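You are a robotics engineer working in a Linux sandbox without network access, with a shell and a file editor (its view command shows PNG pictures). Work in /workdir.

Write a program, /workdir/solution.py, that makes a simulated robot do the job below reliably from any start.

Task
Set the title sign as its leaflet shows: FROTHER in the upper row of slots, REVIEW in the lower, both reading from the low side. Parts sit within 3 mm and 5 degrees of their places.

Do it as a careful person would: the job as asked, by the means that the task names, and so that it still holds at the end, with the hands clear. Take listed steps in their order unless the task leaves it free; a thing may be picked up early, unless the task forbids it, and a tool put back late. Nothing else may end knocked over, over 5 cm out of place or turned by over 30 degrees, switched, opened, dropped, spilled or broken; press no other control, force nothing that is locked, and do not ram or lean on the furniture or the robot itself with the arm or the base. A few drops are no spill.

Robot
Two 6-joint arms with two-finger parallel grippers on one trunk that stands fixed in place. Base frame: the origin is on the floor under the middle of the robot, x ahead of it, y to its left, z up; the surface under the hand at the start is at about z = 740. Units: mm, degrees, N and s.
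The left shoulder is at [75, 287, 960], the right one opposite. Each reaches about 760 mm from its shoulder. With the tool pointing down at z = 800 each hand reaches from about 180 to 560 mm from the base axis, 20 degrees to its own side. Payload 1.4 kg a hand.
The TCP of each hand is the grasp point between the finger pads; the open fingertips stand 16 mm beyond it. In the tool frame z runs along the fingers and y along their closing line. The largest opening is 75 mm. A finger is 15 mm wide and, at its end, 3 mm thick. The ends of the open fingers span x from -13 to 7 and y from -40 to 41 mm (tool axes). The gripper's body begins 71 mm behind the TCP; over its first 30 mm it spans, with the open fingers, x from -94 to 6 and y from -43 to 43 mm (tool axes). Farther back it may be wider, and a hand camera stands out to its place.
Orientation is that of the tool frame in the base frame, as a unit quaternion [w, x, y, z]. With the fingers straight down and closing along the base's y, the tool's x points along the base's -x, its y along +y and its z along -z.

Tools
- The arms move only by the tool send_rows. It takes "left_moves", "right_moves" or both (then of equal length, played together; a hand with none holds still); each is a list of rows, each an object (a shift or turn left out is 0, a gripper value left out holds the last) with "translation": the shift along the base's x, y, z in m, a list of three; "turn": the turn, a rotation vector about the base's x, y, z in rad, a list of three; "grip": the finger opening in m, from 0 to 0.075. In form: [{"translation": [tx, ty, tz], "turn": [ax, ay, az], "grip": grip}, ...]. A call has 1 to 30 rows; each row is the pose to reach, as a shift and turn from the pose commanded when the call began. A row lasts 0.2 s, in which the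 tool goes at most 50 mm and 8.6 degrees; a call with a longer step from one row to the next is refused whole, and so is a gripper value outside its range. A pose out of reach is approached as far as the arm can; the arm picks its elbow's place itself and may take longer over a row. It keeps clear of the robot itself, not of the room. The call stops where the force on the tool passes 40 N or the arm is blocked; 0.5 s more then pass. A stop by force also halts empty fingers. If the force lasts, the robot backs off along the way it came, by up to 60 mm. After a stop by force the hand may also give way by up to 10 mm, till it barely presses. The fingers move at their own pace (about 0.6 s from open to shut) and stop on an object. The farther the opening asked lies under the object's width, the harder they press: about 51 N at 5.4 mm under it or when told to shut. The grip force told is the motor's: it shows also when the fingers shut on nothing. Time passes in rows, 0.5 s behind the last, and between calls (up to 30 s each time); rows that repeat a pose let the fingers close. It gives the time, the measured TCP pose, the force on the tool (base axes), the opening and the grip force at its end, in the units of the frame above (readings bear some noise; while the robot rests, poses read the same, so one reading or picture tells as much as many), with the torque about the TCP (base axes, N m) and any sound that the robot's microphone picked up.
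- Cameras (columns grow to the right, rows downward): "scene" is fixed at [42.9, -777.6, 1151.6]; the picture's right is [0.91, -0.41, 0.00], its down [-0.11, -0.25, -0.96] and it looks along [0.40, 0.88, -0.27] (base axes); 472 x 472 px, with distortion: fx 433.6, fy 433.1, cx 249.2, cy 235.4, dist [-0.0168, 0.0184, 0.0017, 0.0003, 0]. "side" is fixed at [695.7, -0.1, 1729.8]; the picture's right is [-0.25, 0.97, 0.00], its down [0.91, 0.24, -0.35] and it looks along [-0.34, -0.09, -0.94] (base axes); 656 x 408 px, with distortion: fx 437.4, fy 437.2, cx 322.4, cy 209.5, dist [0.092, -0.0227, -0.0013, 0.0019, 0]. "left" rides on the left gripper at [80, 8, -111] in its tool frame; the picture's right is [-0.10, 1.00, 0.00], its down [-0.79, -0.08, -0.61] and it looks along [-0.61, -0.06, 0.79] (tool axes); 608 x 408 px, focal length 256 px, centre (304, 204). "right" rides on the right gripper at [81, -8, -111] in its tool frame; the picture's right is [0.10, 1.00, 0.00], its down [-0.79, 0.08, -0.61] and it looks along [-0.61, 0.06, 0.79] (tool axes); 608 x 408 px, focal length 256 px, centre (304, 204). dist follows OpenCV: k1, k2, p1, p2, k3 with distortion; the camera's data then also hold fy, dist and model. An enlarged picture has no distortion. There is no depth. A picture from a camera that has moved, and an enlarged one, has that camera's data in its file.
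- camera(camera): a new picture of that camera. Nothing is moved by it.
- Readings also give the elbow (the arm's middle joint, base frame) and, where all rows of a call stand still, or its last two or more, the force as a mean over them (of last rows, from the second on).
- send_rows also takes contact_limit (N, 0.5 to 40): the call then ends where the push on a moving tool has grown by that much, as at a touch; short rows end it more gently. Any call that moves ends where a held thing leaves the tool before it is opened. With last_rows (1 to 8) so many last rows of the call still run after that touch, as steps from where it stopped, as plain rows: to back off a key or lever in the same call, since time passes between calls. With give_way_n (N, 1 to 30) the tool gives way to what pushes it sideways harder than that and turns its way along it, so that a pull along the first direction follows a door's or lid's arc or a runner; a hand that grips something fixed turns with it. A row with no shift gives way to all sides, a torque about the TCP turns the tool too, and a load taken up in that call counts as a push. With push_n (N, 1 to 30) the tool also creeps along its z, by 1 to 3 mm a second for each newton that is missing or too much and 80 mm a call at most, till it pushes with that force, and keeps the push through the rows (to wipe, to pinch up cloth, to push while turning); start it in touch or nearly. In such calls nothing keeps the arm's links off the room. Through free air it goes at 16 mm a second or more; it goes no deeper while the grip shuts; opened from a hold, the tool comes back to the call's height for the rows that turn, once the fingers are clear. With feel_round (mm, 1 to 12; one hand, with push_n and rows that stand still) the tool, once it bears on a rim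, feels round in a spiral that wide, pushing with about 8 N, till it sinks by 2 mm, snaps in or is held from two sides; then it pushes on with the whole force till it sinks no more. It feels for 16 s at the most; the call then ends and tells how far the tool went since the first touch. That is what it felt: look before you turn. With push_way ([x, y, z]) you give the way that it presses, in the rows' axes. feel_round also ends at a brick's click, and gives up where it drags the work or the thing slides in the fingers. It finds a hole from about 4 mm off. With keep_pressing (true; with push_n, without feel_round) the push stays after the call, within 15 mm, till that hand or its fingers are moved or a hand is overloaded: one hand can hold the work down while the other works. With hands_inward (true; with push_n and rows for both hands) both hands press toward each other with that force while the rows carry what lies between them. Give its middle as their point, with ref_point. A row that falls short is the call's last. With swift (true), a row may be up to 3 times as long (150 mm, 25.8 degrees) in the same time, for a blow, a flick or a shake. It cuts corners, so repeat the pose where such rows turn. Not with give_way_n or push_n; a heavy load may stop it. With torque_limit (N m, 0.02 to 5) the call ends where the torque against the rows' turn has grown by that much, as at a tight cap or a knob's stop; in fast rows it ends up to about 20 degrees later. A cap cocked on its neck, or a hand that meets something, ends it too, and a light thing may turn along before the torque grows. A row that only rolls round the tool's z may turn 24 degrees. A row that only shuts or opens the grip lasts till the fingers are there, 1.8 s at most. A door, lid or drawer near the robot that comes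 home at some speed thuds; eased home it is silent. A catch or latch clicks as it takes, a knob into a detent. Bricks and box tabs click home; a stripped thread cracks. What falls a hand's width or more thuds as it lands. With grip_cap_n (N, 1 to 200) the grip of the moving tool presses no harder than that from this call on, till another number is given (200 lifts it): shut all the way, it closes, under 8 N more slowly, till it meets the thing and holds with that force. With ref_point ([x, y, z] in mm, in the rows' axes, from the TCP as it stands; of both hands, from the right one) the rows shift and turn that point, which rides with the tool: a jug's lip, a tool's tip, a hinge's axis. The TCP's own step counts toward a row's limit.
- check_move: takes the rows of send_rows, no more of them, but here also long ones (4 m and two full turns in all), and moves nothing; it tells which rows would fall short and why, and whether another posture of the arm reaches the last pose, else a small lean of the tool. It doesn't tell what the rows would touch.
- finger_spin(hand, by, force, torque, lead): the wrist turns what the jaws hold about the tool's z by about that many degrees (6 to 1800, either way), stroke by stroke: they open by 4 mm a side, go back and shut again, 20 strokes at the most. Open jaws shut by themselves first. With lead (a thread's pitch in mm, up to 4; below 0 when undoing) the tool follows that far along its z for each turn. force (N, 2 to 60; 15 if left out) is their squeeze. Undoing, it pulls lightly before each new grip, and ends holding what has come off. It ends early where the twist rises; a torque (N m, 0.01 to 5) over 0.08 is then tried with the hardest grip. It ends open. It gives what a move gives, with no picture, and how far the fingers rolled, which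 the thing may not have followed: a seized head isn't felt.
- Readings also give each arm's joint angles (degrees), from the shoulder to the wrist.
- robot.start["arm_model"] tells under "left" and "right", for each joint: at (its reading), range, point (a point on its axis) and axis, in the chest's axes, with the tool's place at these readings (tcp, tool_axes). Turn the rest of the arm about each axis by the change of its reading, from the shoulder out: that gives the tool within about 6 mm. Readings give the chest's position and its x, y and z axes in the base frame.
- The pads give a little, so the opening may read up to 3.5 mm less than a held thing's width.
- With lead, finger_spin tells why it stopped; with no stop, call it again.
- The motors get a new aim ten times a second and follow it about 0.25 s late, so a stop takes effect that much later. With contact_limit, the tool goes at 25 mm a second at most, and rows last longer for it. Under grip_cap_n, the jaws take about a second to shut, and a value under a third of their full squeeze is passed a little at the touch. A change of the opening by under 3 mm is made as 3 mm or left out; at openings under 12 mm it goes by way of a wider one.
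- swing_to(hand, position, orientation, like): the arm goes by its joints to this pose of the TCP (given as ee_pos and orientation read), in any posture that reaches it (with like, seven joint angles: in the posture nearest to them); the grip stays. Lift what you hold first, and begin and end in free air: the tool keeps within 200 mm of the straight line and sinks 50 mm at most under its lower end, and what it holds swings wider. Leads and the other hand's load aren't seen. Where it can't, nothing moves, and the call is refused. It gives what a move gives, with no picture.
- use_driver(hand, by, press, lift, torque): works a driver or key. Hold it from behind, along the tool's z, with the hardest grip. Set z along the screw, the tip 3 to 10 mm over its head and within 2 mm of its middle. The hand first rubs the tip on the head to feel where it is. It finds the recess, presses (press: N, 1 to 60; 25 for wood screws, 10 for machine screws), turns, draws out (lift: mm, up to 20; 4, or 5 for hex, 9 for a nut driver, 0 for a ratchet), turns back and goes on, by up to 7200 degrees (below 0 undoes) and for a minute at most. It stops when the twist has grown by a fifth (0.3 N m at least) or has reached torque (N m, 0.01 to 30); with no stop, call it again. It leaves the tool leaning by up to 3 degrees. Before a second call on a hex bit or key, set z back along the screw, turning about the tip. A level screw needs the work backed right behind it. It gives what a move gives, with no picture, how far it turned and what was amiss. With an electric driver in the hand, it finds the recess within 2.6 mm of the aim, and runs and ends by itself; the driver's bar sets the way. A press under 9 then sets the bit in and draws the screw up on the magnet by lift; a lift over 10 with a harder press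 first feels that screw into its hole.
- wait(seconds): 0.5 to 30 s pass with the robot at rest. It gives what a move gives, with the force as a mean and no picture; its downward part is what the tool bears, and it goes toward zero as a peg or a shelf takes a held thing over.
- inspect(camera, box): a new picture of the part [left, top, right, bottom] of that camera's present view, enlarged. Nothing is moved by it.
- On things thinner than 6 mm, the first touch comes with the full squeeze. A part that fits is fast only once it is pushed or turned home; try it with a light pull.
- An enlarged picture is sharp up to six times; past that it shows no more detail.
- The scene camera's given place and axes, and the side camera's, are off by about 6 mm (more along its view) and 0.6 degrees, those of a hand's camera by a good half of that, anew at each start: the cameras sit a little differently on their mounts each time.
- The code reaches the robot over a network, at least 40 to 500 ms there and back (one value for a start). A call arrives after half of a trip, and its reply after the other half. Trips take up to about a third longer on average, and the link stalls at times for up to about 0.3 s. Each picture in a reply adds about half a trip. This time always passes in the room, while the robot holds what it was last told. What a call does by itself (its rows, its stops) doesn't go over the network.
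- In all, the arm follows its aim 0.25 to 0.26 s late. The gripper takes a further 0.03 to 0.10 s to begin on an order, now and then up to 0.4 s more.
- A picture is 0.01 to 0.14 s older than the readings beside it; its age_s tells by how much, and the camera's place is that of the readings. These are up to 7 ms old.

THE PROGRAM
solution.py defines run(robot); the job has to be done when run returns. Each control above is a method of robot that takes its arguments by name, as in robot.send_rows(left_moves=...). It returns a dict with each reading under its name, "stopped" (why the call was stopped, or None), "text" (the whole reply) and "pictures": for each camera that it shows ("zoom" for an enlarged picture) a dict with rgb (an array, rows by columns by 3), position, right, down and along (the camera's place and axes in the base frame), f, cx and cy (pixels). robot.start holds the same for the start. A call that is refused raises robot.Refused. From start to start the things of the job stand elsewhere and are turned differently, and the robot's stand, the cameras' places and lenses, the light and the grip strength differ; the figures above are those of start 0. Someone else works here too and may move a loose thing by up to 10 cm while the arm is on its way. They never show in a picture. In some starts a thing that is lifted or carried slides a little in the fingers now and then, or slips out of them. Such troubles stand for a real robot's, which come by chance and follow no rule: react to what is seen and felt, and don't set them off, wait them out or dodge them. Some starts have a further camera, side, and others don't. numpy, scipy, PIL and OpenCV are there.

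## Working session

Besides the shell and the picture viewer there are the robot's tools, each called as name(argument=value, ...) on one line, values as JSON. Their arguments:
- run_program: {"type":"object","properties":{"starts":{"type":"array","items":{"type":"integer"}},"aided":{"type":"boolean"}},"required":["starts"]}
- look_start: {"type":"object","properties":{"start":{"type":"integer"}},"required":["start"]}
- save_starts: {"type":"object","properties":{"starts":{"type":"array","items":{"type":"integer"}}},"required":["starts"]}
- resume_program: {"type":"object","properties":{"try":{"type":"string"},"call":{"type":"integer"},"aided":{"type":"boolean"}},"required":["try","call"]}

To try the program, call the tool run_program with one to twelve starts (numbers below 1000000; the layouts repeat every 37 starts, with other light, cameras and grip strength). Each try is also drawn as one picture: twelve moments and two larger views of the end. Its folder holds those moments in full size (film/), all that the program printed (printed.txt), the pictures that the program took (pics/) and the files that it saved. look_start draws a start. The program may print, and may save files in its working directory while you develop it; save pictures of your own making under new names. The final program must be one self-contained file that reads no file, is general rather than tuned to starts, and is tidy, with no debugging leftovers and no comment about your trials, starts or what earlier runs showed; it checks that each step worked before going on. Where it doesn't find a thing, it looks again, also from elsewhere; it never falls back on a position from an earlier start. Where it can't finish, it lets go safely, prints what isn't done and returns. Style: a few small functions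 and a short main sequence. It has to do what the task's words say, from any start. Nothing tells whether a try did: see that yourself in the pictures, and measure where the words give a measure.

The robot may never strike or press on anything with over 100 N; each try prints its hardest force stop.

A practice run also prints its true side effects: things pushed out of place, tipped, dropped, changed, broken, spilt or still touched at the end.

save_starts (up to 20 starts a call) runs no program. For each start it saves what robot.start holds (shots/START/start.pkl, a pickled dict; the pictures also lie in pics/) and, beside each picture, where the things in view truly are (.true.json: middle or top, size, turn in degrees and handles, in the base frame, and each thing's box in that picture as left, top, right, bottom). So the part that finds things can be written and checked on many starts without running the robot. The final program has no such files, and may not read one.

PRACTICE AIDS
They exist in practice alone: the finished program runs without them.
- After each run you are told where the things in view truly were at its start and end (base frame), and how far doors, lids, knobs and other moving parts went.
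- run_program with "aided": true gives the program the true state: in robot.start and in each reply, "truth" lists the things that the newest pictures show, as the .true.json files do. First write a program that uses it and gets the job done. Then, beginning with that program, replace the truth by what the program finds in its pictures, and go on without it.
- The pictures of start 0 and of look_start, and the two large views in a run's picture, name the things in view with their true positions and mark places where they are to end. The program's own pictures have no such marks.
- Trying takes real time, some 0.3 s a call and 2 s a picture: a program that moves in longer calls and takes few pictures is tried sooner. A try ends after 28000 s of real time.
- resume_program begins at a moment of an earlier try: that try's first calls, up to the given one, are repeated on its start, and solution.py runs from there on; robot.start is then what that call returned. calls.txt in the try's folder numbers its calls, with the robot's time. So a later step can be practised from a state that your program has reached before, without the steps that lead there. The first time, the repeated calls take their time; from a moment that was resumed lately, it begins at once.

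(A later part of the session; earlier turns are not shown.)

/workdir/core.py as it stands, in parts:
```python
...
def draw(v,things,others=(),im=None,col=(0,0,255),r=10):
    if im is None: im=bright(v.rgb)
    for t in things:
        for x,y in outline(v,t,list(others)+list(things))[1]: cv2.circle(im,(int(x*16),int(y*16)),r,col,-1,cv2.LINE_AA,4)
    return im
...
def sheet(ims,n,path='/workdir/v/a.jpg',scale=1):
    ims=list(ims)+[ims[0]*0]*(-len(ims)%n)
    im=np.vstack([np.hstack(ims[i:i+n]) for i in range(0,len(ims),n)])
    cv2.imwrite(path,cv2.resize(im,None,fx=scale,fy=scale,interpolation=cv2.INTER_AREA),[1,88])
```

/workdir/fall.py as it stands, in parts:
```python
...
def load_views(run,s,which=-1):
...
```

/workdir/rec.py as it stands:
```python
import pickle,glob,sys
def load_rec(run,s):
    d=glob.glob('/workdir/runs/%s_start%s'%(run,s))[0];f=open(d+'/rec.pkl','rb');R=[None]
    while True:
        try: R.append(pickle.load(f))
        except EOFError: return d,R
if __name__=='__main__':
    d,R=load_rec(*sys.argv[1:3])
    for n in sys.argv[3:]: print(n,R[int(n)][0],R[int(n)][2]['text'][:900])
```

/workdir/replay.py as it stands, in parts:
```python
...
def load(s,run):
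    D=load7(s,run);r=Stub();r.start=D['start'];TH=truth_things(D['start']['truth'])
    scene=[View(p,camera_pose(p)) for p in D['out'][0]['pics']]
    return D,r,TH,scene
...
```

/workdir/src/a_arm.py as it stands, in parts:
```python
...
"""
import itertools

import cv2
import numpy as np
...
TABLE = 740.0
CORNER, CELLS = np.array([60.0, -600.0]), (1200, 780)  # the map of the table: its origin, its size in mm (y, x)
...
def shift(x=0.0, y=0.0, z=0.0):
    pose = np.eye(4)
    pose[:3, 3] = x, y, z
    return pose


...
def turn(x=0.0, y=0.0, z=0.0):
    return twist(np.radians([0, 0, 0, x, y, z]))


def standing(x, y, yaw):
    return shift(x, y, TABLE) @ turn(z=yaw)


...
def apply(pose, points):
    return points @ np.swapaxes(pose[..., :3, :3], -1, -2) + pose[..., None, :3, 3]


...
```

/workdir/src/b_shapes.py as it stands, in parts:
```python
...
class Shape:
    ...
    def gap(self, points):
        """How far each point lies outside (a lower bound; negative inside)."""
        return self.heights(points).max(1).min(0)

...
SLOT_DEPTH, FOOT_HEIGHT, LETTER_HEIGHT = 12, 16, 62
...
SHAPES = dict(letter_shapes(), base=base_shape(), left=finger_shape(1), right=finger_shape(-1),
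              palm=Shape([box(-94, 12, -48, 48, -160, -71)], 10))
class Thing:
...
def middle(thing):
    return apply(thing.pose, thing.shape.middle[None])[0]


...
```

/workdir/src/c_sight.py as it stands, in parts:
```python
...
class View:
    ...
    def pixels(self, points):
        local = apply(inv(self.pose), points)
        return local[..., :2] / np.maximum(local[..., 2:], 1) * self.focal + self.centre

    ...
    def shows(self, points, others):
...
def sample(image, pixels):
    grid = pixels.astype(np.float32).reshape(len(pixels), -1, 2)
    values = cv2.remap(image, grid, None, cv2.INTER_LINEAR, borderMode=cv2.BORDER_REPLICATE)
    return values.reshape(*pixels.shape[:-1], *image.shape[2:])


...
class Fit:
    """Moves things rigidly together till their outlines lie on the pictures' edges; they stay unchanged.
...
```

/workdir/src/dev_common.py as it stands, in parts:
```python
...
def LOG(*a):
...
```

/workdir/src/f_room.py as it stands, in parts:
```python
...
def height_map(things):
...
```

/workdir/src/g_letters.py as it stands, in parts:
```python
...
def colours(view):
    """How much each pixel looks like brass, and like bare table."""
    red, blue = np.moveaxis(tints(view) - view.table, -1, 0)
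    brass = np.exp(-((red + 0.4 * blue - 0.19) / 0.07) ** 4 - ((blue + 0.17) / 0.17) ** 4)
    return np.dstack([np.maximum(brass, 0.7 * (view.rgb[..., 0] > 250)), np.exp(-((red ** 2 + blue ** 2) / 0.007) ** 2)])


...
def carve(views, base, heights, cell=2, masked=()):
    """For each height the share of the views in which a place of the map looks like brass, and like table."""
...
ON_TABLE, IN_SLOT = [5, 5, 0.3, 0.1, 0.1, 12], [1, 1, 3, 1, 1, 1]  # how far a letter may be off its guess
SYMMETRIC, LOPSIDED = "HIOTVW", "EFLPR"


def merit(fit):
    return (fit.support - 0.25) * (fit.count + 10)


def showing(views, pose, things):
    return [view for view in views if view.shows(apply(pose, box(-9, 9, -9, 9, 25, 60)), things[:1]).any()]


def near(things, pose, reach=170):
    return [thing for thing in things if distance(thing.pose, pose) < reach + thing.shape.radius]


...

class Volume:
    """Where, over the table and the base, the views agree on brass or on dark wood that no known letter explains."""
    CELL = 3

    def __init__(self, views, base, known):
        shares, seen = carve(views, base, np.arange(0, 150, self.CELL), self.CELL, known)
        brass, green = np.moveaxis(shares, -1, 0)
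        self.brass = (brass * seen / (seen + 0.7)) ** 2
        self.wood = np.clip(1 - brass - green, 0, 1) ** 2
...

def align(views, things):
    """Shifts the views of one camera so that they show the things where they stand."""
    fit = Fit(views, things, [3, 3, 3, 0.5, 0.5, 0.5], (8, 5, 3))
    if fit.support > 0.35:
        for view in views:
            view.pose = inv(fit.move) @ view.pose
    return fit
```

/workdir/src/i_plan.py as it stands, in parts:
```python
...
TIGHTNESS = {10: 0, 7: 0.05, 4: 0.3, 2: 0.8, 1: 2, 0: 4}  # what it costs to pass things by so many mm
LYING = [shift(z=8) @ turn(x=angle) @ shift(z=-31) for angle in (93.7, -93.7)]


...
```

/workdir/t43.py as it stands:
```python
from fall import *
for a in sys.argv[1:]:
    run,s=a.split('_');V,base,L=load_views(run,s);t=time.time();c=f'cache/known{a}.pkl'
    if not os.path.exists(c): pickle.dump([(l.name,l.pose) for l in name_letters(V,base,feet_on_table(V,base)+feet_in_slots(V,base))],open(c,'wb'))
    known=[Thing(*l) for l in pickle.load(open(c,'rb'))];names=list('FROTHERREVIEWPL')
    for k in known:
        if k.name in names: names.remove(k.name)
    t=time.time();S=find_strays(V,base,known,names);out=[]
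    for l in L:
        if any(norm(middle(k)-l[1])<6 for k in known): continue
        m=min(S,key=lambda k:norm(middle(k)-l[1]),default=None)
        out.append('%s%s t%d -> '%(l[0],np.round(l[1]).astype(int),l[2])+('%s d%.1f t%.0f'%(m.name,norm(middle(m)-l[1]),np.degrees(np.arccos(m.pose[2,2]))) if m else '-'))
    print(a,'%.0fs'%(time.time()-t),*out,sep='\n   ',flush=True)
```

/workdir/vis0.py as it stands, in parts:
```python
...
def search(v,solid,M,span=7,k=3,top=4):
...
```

View /workdir/v/a.jpg

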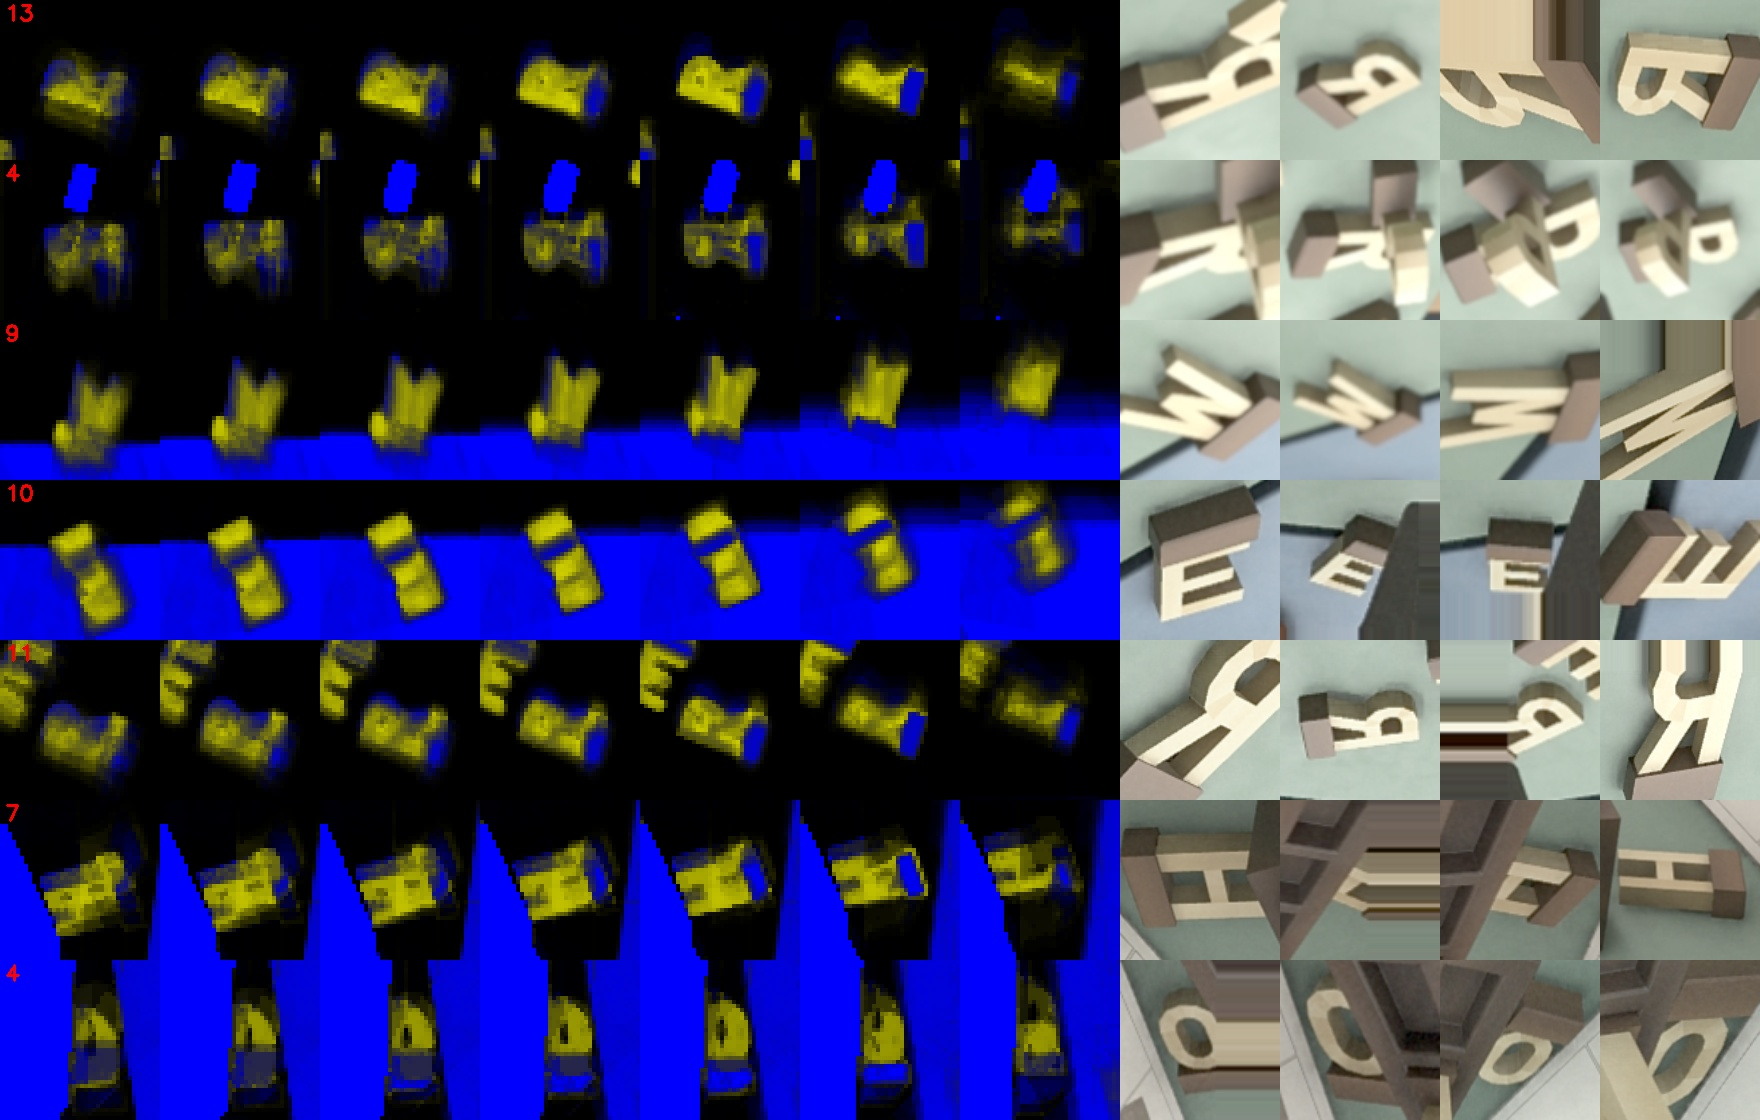

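```bash
cd /workdir; python - <<'E'
p='src/g_letters.py';s=open(p).read()
a=s.index('class Volume:');b=s.index('def align(')
s=s[:a]+'''def stray_spots(views, base, known):
    """Places low over the table or the base where the views agree on brass that no known letter explains."""
    cell, heights = 3, np.arange(6, 130, 6)
    shares, seen = carve(views, base, heights, cell, known)
    ground = ndimage.maximum_filter(height_map([base]), 41)[::cell, ::cell]
    by_table = ndimage.maximum_filter(shares[0, ..., 1] > 0.4, 35)
    brass = (shares[..., 0] * seen / (seen + 0.7)) ** 3 * (heights[:, None, None] < ground + 50) * by_table
    density = ndimage.gaussian_filter(brass, (1, 3, 3))
    peaks = np.argwhere((density == ndimage.maximum_filter(density, (7, 13, 13))) & (density > 0.02))
    LOG('spots', *['%.2f' % d for d in np.sort(density[tuple(peaks.T)])[::-1]]) #DBG
    return [np.r_[CORNER + [cell * x, cell * y], TABLE + heights[z]] for z, y, x in peaks[np.argsort(-density[tuple(peaks.T)])]]


class Volume:
    """A cube about a spot, in cells of 2 mm: how far the views agree on brass there, and on an edge."""

    def __init__(self, views, spot, others):
        self.spot, self.corner, votes = spot, spot - 55, 0
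        grid = self.corner + 2 * np.moveaxis(np.indices((56, 56, 56)), 0, -1)
        for view in views:
            contrast = norm(np.dstack(view.slopes) / 5000, axis=2)
            image = np.dstack([colours(view)[..., 0], contrast / (contrast + 0.08), np.ones_like(contrast)])
            shown = view.shows(grid[2::4, 2::4, 2::4].reshape(-1, 3), others).reshape(14, 14, 14, 1)
            votes += sample(image.astype(np.float32), view.pixels(grid)) * np.kron(shown, np.ones((4, 4, 4, 1)))
        brass, edges = np.moveaxis(votes[..., :2] / (votes[..., 2:] + 0.7), -1, 0)
        self.brass = np.where(grid[..., 2] > TABLE - 2, brass ** 2 - 0.25, -1)
        self.edges = edges - ndimage.gaussian_filter(edges, 3.5)

    def read(self, values, poses, points):
        cells = np.clip(np.round((apply(poses, points) - self.corner) / 2).astype(int), 0, 55)
        return values[cells[..., 0], cells[..., 1], cells[..., 2]].mean(-1)

    def likely_poses(self, name, count=4):
        """Searches all attitudes of a letter, by trying ever smaller changes of the best poses so far."""
        random, shape, centre = np.random.default_rng(0), SHAPES[name], np.array([0, 0, 38])
        grid = np.array(list(itertools.product(range(-14, 15, 4), (-3, 3), range(FOOT_HEIGHT + 2, LETTER_HEIGHT, 6))), float)
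        glyph, outline_points = grid[shape.gap(grid) < 0] - centre, shape.points[::2] - centre
        poses = np.tile(shift(*self.spot), (2000, 1, 1))
        poses[:, :3, :3] = Rotation.random(len(poses), random).as_matrix()
        for keep, tries, size in ((600, 8, 6), (250, 20, 4), (100, 40, 2.5), (50, 60, 1.5), (40, 60, 0.8)):
            steps = random.normal(0, size, (tries * len(poses), 6))
            steps[:len(poses)] = 0
            changes = np.tile(np.eye(4), (len(steps), 1, 1))
            changes[:, :3, 3], changes[:, :3, :3] = steps[:, :3], Rotation.from_rotvec(steps[:, 3:] / 30).as_matrix()
            tried = poses @ changes.reshape(tries, -1, 4, 4)
            edges = ndimage.gaussian_filter(self.edges, size / 4) * (1 + size / 2)
            scores = self.read(self.brass, tried, glyph) + EDGY * self.read(edges, tried, outline_points)
            poses = tried[scores.argmax(0), np.arange(len(poses))][np.argsort(-scores.max(0))[:keep]]
        distinct = [pose for i, pose in enumerate(poses) if (abs(poses[:i] - pose)[:, :3, :3].max((1, 2)) > 0.35).all()]
        return [pose @ shift(*-centre) for pose in distinct[:count]]


EDGY = 5


def find_strays(views, base, known, names):
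    """Looks for these letters in any attitude: fallen, leaning, or perched on the base."""
    found, strays = [], []
    for spot in stray_spots(views, base, known)[:len(names) + 6]:
        close, others = showing(views, shift(*spot - [0, 0, 30]), [base]), [base, *near(known, shift(*spot))]
        if close:
            volume = Volume(close, spot, others)
            fits = [(name, Fit(close, [Thing(name, pose)], [4, 4, 4, 8, 8, 8], (8, 5, 3), others))
                    for name in sorted(set(names)) for pose in volume.likely_poses(name)]
            LOG('spot', spot, *['%s:%.2f/%.0f' % (n, f.support, merit(f)) for n, f in sorted(fits, key=lambda p: -merit(p[1]))[:4]]) #DBG
            found += fits
    for name, fit in sorted(found, key=lambda pair: -merit(pair[1])):
        letter = Thing(name, fit.pose)
        if (fit.support > 0.42 and [stray.name for stray in strays].count(name) < names.count(name)
                and all(norm(middle(letter) - middle(other)) > 17 for other in known + strays)):
            strays.append(letter)
    return strays


'''+s[b:]
open(p,'w').write(s)
E
export OMP_NUM_THREADS=1; (V=1 python t43.py 024_3 024_9 >o0 2>&1 & V=1 python t43.py 024_22 024_13 024_18 >o1 2>&1; wait); grep -h -v -E "^slot|^named" o0 o1 | awk '!/^spot \[/ || $0 ~ /:0\.[4-9]/'
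```

```text
spots 0.56 0.47 0.42 0.42 0.42 0.40 0.36 0.35 0.35 0.34 0.33 0.19 0.17 0.16 0.15 0.15 0.09 0.08 0.08 0.08 0.06 0.06 0.05 0.05 0.05 0.04 0.03 0.03 0.03 0.03 0.02 0.02 0.02 0.02
spot [ 348. -177.  752.] W:0.64/1178 W:0.64/1177 T:0.44/438 T:0.44/436
spot [ 657. -210.  746.] H:0.75/531 H:0.75/530 F:0.56/353 F:0.58/350
spot [468. -93. 746.] T:0.74/981 T:0.74/980 I:0.58/654 I:0.58/654
spot [ 549. -120.  800.] I:0.69/1013 I:0.68/1008 I:0.68/1007 T:0.50/606
spot [ 531. -123.  770.] T:0.44/379 T:0.44/374 I:0.40/297 E:0.35/260
spot [477. 171. 746.] E:0.70/806 F:0.70/765 R:0.60/576 H:0.57/548
spot [ 558. -114.  830.] I:0.69/984 I:0.68/983 T:0.50/587 T:0.45/477
spot [ 438. -228.  758.] R:0.66/1144 F:0.48/702 H:0.49/697 H:0.49/697
spot [315.  12. 746.] E:0.75/806 F:0.73/726 H:0.59/523 H:0.59/523
spot [357.  48. 746.] R:0.73/841 H:0.53/528 H:0.53/527 F:0.51/491
spot [ 747. -249.  782.] H:0.43/356 H:0.42/344 H:0.42/327 W:0.39/322
spot [ 753. -297.  782.] W:0.42/315 H:0.41/303 H:0.41/295 H:0.40/285
024_3
   165s
   F[ 349 -207  748] t94 -> W d38.5 t94
   R[370  47 748] t94 -> R d1.5 t94
   T[457 -78 748] t94 -> T d0.4 t94
   H[ 658 -214  748] t94 -> H d1.0 t93
   R[ 428 -222  757] t92 -> R d0.5 t92
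   E[323   3 748] t94 -> E d0.6 t94
   V[ 533 -109  769] t93 -> I d43.6 t26
   I[ 551 -118  807] t26 -> I d1.0 t26
   E[470 159 748] t94 -> E d1.8 t93
   W[ 352 -169  748] t94 -> W d0.7 t94
spots 0.53 0.50 0.39 0.17 0.17 0.11 0.10 0.08 0.08 0.07 0.06 0.05 0.05 0.05 0.05 0.04 0.04 0.04 0.04 0.04 0.04 0.03 0.03 0.03 0.03 0.03 0.03 0.03 0.02 0.02
spot [ 597. -207.  860.] R:0.56/570 R:0.32/124 R:0.22/-48 I:0.18/-98
spot [ 486. -126.  746.] R:0.68/1164 R:0.45/524 I:0.38/311 I:0.38/301
spot [ 324. -198.  746.] I:0.66/624 I:0.66/623 R:0.36/192 R:0.35/185
024_9
   35s
   R[ 474 -124  748] t94 -> R d1.5 t93
   R[ 595 -208  853] t0 -> R d0.9 t0
   I[ 336 -186  748] t94 -> I d1.9 t93
spots 0.64 0.59 0.57 0.54 0.50 0.40 0.29 0.26 0.21 0.17 0.15 0.11 0.09 0.07 0.06 0.06 0.06 0.04 0.04 0.04 0.04 0.03 0.03 0.03 0.02 0.02 0.02
spot [429. -81. 746.] R:0.66/1023 F:0.50/655 E:0.46/575 L:0.52/547
spot [372. -87. 764.] W:0.66/1355 W:0.66/1327 R:0.41/393 F:0.38/337
spot [531.  45. 794.] R:0.65/1022 F:0.51/681 E:0.48/639 L:0.49/519
spot [ 408. -306.  746.] F:0.67/751 E:0.60/681 E:0.53/542 F:0.48/397
spot [ 294. -177.  746.] E:0.70/878 F:0.66/750 E:0.49/495 L:0.61/489
spot [ 207. -237.  746.] L:0.64/377 F:0.37/133 W:0.35/130 O:0.35/116
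spot [ 708. -108.  782.] O:0.40/258 E:0.36/250 E:0.36/243 F:0.36/241
spot [ 690. -207.  782.] W:0.44/450 W:0.44/447 E:0.45/401 R:0.44/381
spot [ 681. -264.  782.] W:0.50/386 R:0.49/331 O:0.51/325 E:0.47/313
024_22
   102s
   F[ 417 -300  757] t92 -> F d2.5 t91
   R[529  48 786] t21 -> R d0.6 t21
   O[656 -10 748] t94 -> R d144.9 t21
   R[435 -84 748] t94 -> R d1.0 t94
   E[379 -37 757] t92 -> W d55.4 t52
   E[ 285 -172  748] t94 -> E d2.8 t94
   W[370 -89 766] t52 -> W d2.2 t52
   L[ 216 -250  746] t101 -> L d4.2 t101
spots 0.53 0.51 0.45 0.39 0.39 0.25 0.22 0.18 0.16 0.16 0.12 0.09 0.09 0.09 0.08 0.07 0.07 0.06 0.06 0.06 0.06 0.06 0.05 0.05 0.05 0.05 0.04 0.04 0.03 0.02 0.02
spot [453.  -6. 788.] V:0.57/903 V:0.57/902 E:0.35/300 E:0.35/298
spot [435. -33. 764.] E:0.58/1086 E:0.46/676 R:0.42/508 E:0.33/240
spot [ 300. -114.  746.] R:0.62/827 E:0.42/414 E:0.39/343 R:0.39/327
spot [258. -75. 746.] E:0.65/909 E:0.48/513 R:0.47/454 E:0.41/388
spot [351. -93. 746.] E:0.65/1365 E:0.50/827 R:0.50/768 E:0.42/563
spot [330. 132. 746.] R:0.66/904 E:0.47/551 E:0.44/458 R:0.45/443
spot [ 705. -213.  782.] E:0.40/207 V:0.38/178 R:0.36/146 V:0.36/140
024_13
   59s
   R[333 114 748] t94 -> R d0.9 t94
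   E[257 -90 748] t94 -> E d0.4 t94
   R[ 305 -114  748] t94 -> R d0.3 t94
   E[437 -37 762] t122 -> E d0.6 t122
   V[459  -5 783] t54 -> V d0.4 t54
   E[ 353 -109  748] t94 -> E d0.4 t94
spots 0.47 0.44 0.37 0.22 0.19 0.18 0.15 0.14 0.11 0.11 0.09 0.09 0.08 0.08 0.07 0.07 0.05 0.04 0.04 0.04 0.04 0.04 0.03 0.03 0.03 0.03 0.03 0.02
spot [ 414. -114.  746.] R:0.69/987 R:0.43/415 T:0.42/341 T:0.42/341
spot [ 399. -366.  746.] T:0.71/710 T:0.71/709 R:0.39/231 R:0.39/228
spot [522.  18. 758.] W:0.61/693 T:0.37/178 W:0.34/158 W:0.32/129
spot [324. -57. 746.] R:0.64/406 T:0.43/174 T:0.42/171 W:0.37/147
spot [ 744. -342.  782.] R:0.44/249 W:0.40/229 W:0.39/226 W:0.39/224
spot [ 747. -300.  782.] W:0.44/302 W:0.46/296 W:0.43/250 R:0.44/230
024_18
   43s
   T[ 407 -387  748] t94 -> T d1.7 t94
   R[338 -63 748] t94 -> R d2.4 t94
   R[ 420 -119  748] t94 -> R d1.2 t94
   W[525  24 748] t94 -> W d1.6 t93
```

```bash
cd /workdir; python - <<'E'
p='src/g_letters.py';s=open(p).read()
a=s.index('EDGY = 5');b=s.index('def align(')
s=s[:a]+'''def find_stray(views, base, known, names):
    """One of these letters in any attitude: fallen, leaning, or perched on the base."""
    for spot in stray_spots(views, base, known)[:12]:
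        close, others = showing(views, shift(*spot - [0, 0, 30]), [base]), [base, *near(known, shift(*spot))]
        if close:
            volume = Volume(close, spot, others)
            name, fit = max(((name, Fit(close, [Thing(name, pose)], [4, 4, 4, 8, 8, 8], (8, 5, 3), others))
                             for name in sorted(set(names)) for pose in volume.likely_poses(name)), key=lambda pair: merit(pair[1]))
            LOG('spot', spot, name, fit, merit(fit)) #DBG
            letter = Thing(name, fit.pose)
            if fit.support > 0.52 and all(norm(middle(letter) - middle(other)) > 17 for other in known):
                return letter
    return None


def add_strays(views, base, letters, names):
    """Adds to the letters that stand in order those of the named ones that don't."""
    while missing := Counter(names) - Counter(letter.name for letter in letters):
        stray = find_stray(views, base, letters, missing)
        if stray is None:
            break
        letters.append(stray)


'''+s[b:]
s=s.replace('EDGY *','5 *')
open(p,'w').write(s)
p='src/a_arm.py';s=open(p).read()
s=s.replace('import itertools\n','import itertools\nfrom collections import Counter\n')
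open(p,'w').write(s)
s=open('t43.py').read()
s=s.replace("S=find_strays(V,base,known,names)","S=list(known);add_strays(V,base,S,'FROTHERREVIEWPL');S=S[len(known):]")
open('t43.py','w').write(s)
E
export OMP_NUM_THREADS=1; (V=1 python t43.py 024_3 >o0 2>&1 & V=1 python t43.py 024_22  >o1 2>&1; wait); grep -h -v -E "^slot|^named|^spots" o0 o1; grep spots o1 | tail -1
```

```text
spot [ 348. -177.  752.] W s0.64 n2982 1178.1
spot [ 657. -210.  746.] H s0.75 n1057 531.2
spot [468. -93. 746.] T s0.74 n2007 980.6
spot [ 531. -123.  770.] V s0.58 n2145 708.1
spot [ 549. -120.  800.] I s0.69 n2296 1007.1
spot [477. 171. 746.] E s0.70 n1774 806.2
spot [ 327. -204.  746.] F s0.70 n1812 821.6
spot [ 438. -228.  758.] R s0.66 n2772 1143.1
spot [315.  12. 746.] E s0.75 n1586 805.5
spot [357.  48. 746.] R s0.73 n1747 841.0
024_3
   115s
   F[ 349 -207  748] t94 -> F d0.7 t94
   R[370  47 748] t94 -> R d1.5 t94
   T[457 -78 748] t94 -> T d0.4 t94
   H[ 658 -214  748] t94 -> H d1.0 t93
   R[ 428 -222  757] t92 -> R d0.5 t92
   E[323   3 748] t94 -> E d0.6 t94
   V[ 533 -109  769] t93 -> V d0.8 t93
   I[ 551 -118  807] t26 -> I d1.0 t26
   E[470 159 748] t94 -> E d1.8 t93
   W[ 352 -169  748] t94 -> W d0.7 t94
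spot [429. -81. 746.] R s0.66 n2499 1023.3
spot [372. -87. 764.] W s0.66 n3266 1354.7
spot [531.  45. 794.] R s0.65 n2542 1022.2
spot [ 408. -306.  746.] F s0.67 n1786 751.5
spot [ 294. -177.  746.] E s0.70 n1961 878.3
spot [375. -51. 764.] E s0.72 n2376 1125.5
spot [ 207. -237.  746.] O s0.35 n1137 113.3
spot [663. -21. 746.] O s0.35 n544 53.8
spot [ 708. -108.  782.] O s0.40 n1767 258.2
spot [723. -54. 782.] O s0.35 n1899 185.0
spot [ 690. -207.  782.] O s0.47 n1666 373.9
spot [ 681. -264.  782.] O s0.51 n1254 324.9
spot [ 450. -531.  746.] L s0.32 n535 38.0
spot [777.  57. 782.] L s0.29 n1040 41.3
spot [498.  69. 764.] O s0.35 n1515 150.2
spot [ 609. -105.  848.] L s0.29 n1477 55.3
spot [ 510. -180.  764.] O s0.41 n1288 209.6
spot [504. -36. 764.] O s0.37 n1260 156.8
024_22
   112s
   F[ 417 -300  757] t92 -> F d2.5 t91
   R[529  48 786] t21 -> R d0.6 t21
   O[656 -10 748] t94 -> R d144.9 t21
   R[435 -84 748] t94 -> R d1.0 t94
   E[379 -37 757] t92 -> E d1.6 t92
   E[ 285 -172  748] t94 -> E d2.8 t94
   W[370 -89 766] t52 -> W d2.2 t52
   L[ 216 -250  746] t101 -> E d103.2 t94
spots 0.40 0.29 0.26 0.21 0.17 0.15 0.11 0.09 0.07 0.07 0.06 0.06 0.06 0.04 0.04 0.04 0.04 0.03 0.03 0.03 0.02 0.02 0.02
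```

```bash
cd /workdir; cat > t45.py <<'E'
from fall import *
a='024_22';run,s=a.split('_');V,base,L=load_views(run,s);known=[Thing(*l) for l in pickle.load(open(f'cache/known{a}.pkl','rb'))]
ims=[]
for name,spot,c in (('O',[663,-21,746.],[656,-10,748]),('L',[207,-237,746.],[216,-250,746])):
    spot=np.array(spot);close,others=showing(V,shift(*spot-[0,0,30]),[base]),[base,*near(known,shift(*spot))];vol=Volume(close,spot,others)
    sh=SHAPES[name];grid=np.array(list(itertools.product(range(-14,15,4),(-3,3),range(18,62,6))),float);g=grid[sh.gap(grid)<0]
    sc=lambda P:'b%.2f e%.3f'%(vol.read(vol.brass,P,g),vol.read(vol.edges,P,sh.points))
    fs=[Fit(close,[Thing(name,shift(*c)@turn(z=y)@A@shift(z=-31))],[4,4,4,8,8,8],(8,5,3),others) for y in range(0,360,15) for A in (turn(x=94),turn(x=-94),turn(y=98),turn(y=-98))]
    f=max(fs,key=merit);print(name,len(close),'true',f.support,f.count,sc(f.pose),middle(Thing(name,f.pose)))
    for P in vol.likely_poses(name): print('   ',sc(P),middle(Thing(name,P)),np.degrees(np.arccos(P[2,2])))
    for v in (close[::-1]*3)[:7]:
        u=v.pixels(np.array([c]))[0];r=v.focal*55/norm(v.pose[:3,3]-c);ims.append(cv2.resize(cv2.getRectSubPix(draw(v,[Thing(name,f.pose)],others),(int(2*r),)*2,tuple(u)),(250,250)))
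sheet(ims,7)
E
OMP_NUM_THREADS=1 python t45.py
```

```text
O 6 true 0.7171167996858274 478 b0.10 e0.111 [656.07  -9.93 747.98]
    b0.20 e0.093 [655.47 -28.26 762.41] 120.26456181345988
    b0.17 e0.096 [649.81 -11.37 763.3 ] 131.86907028317694
    b0.12 e0.106 [648.53 -10.22 764.46] 114.41355113898202
    b0.17 e0.093 [655.57 -29.38 753.69] 82.55703970728175
L 7 true 0.6388250935713613 964 b0.10 e0.164 [ 216.6  -253.63  744.99]
    b0.39 e0.111 [ 210.86 -230.55  749.64] 93.74893888832194
    b0.26 e0.113 [ 216.65 -249.47  747.28] 100.80270306810941
    b0.37 e0.089 [ 209.21 -230.35  751.74] 59.651392601649
    b0.24 e0.092 [ 204.33 -231.18  749.1 ] 64.95437210064557
```

View /workdir/v/a.jpg

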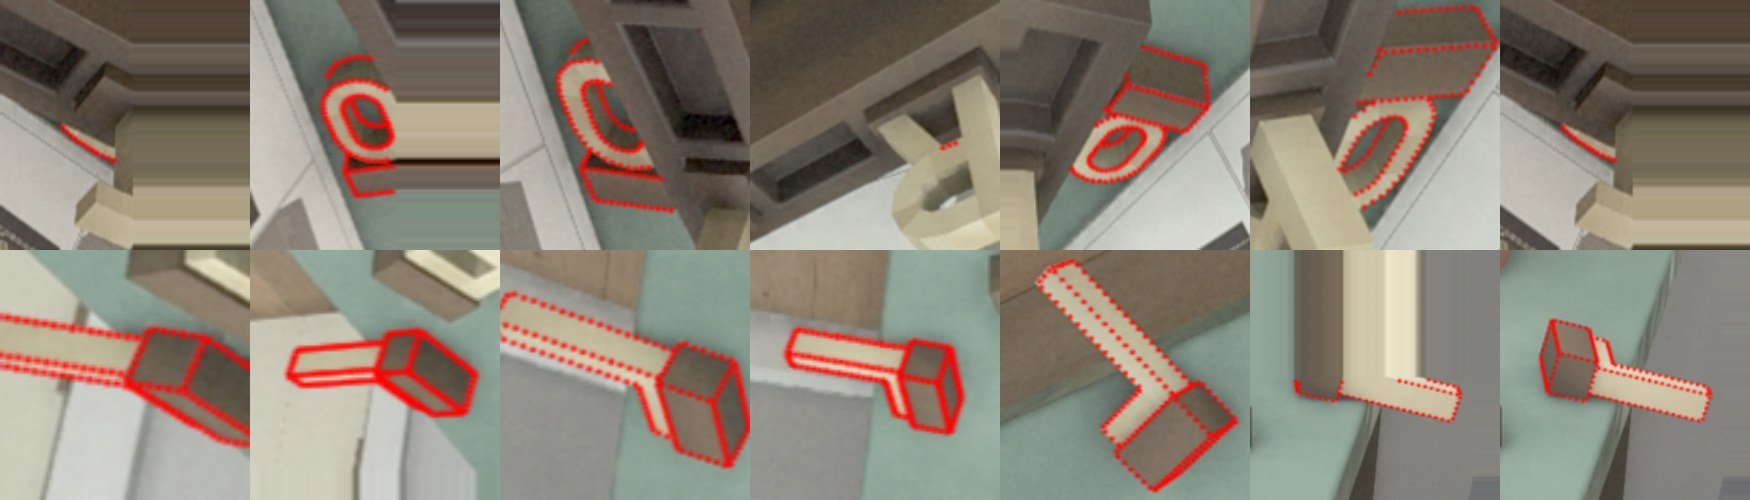

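```bash
cd /workdir; python - <<'E'
p='src/g_letters.py';s=open(p).read()
a=s.index('    def likely_poses');b=s.index('def find_stray(')
s=s[:a]+'''    def search(self, name, poses, freedom):
        """The four best poses of a letter, found by trying ever smaller changes of the best ones so far."""
        random, shape, centre = np.random.default_rng(0), SHAPES[name], np.array([0, 0, 38])
        grid = np.array(list(itertools.product(range(-14, 15, 4), (-3, 3), range(FOOT_HEIGHT + 2, LETTER_HEIGHT, 6))), float)
        glyph, creases = grid[shape.gap(grid) < 0] - centre, shape.points[::2] - centre
        for keep, tries, size in ((600, 8, 6), (250, 20, 4), (100, 40, 2.5), (50, 60, 1.5), (40, 60, 0.8)):
            steps, tried = random.normal(0, size, (tries, len(poses), 6)) * freedom, np.tile(poses, (tries, 1, 1, 1))
            turns = Rotation.from_rotvec(steps[1:, :, 3:].reshape(-1, 3) / 30).as_matrix().reshape(tries - 1, -1, 3, 3)
            tried[1:, :, :3, :3] = turns @ poses[:, :3, :3]
            tried[1:, :, :3, 3] += steps[1:, :, :3]
            edges = ndimage.gaussian_filter(self.edges, size / 4) * (5 + 2.5 * size)
            scores = self.read(self.brass, tried, glyph) + self.read(edges, tried, creases)
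            poses = tried[scores.argmax(0), np.arange(len(poses))][np.argsort(-scores.max(0))[:keep]]
        distinct = [pose for i, pose in enumerate(poses) if (abs(poses[:i] - pose)[:, :3, :3].max((1, 2)) > 0.35).all()]
        return [pose @ shift(*-centre) for pose in distinct[:4]]

    def likely_poses(self, name):
        """In any attitude, and lying flat on the table."""
        anyhow = np.tile(shift(*self.spot), (2000, 1, 1))
        anyhow[:, :3, :3] = Rotation.random(len(anyhow), np.random.default_rng(0)).as_matrix()
        flat = np.array([standing(*self.spot[:2], yaw) @ attitude @ shift(z=38) for yaw in range(0, 360, 5) for attitude in LYING])
        return self.search(name, anyhow, 1) + self.search(name, flat, [1, 1, 0, 0, 0, 1])


'''+s[b:]
s=s.replace('''SYMMETRIC, LOPSIDED = "HIOTVW", "EFLPR"
''','''SYMMETRIC, LOPSIDED = "HIOTVW", "EFLPR"
LYING = [shift(z=8) @ turn(x=angle) @ shift(z=-31) for angle in (93.7, -93.7)]  # on the back, on the face
''')
open(p,'w').write(s)
p='src/i_plan.py';s=open(p).read()
s=s.replace('LYING = [shift(z=8) @ turn(x=angle) @ shift(z=-31) for angle in (93.7, -93.7)]\n','')
open(p,'w').write(s)
E
export OMP_NUM_THREADS=1; (V=1 python t43.py 024_3 024_9 024_18 >o0 2>&1 & V=1 python t43.py 024_22 024_13 >o1 2>&1; wait); grep -h -v -E "^slot|^named|^spots" o0 o1 | awk '!/^spot \[/ || $0 ~ / s0\.[0-4]/'
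```

```text
024_3
   134s
   F[ 349 -207  748] t94 -> F d0.7 t94
   R[370  47 748] t94 -> R d1.5 t94
   T[457 -78 748] t94 -> T d0.4 t94
   H[ 658 -214  748] t94 -> H d1.0 t93
   R[ 428 -222  757] t92 -> R d0.5 t92
   E[323   3 748] t94 -> E d0.6 t94
   V[ 533 -109  769] t93 -> V d0.8 t93
   I[ 551 -118  807] t26 -> I d1.0 t26
   E[470 159 748] t94 -> E d1.7 t93
   W[ 352 -169  748] t94 -> W d0.7 t94
024_9
   27s
   R[ 474 -124  748] t94 -> R d1.5 t93
   R[ 595 -208  853] t0 -> R d0.9 t0
   I[ 336 -186  748] t94 -> I d1.9 t93
spot [ 759. -201.  782.] R s0.38 n1243 160.2
spot [ 765. -141.  788.] R s0.32 n2183 146.3
024_18
   42s
   T[ 407 -387  748] t94 -> T d1.7 t94
   R[338 -63 748] t94 -> R d2.4 t94
   R[ 420 -119  748] t94 -> R d1.2 t94
   W[525  24 748] t94 -> W d1.6 t93
024_22
   107s
   F[ 417 -300  757] t92 -> F d2.5 t91
   R[529  48 786] t21 -> R d0.6 t21
   O[656 -10 748] t94 -> O d0.3 t93
   R[435 -84 748] t94 -> R d1.0 t94
   E[379 -37 757] t92 -> E d1.6 t92
   E[ 285 -172  748] t94 -> E d2.8 t94
   W[370 -89 766] t52 -> W d2.2 t52
   L[ 216 -250  746] t101 -> L d4.2 t101
spot [696. -63. 782.] R s0.27 n2135 50.2
024_13
   64s
   R[333 114 748] t94 -> R d0.9 t94
   E[257 -90 748] t94 -> E d0.4 t94
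   R[ 305 -114  748] t94 -> R d0.3 t94
   E[437 -37 762] t122 -> E d0.6 t122
   V[459  -5 783] t54 -> V d0.4 t54
   E[ 353 -109  748] t94 -> E d0.4 t94
```

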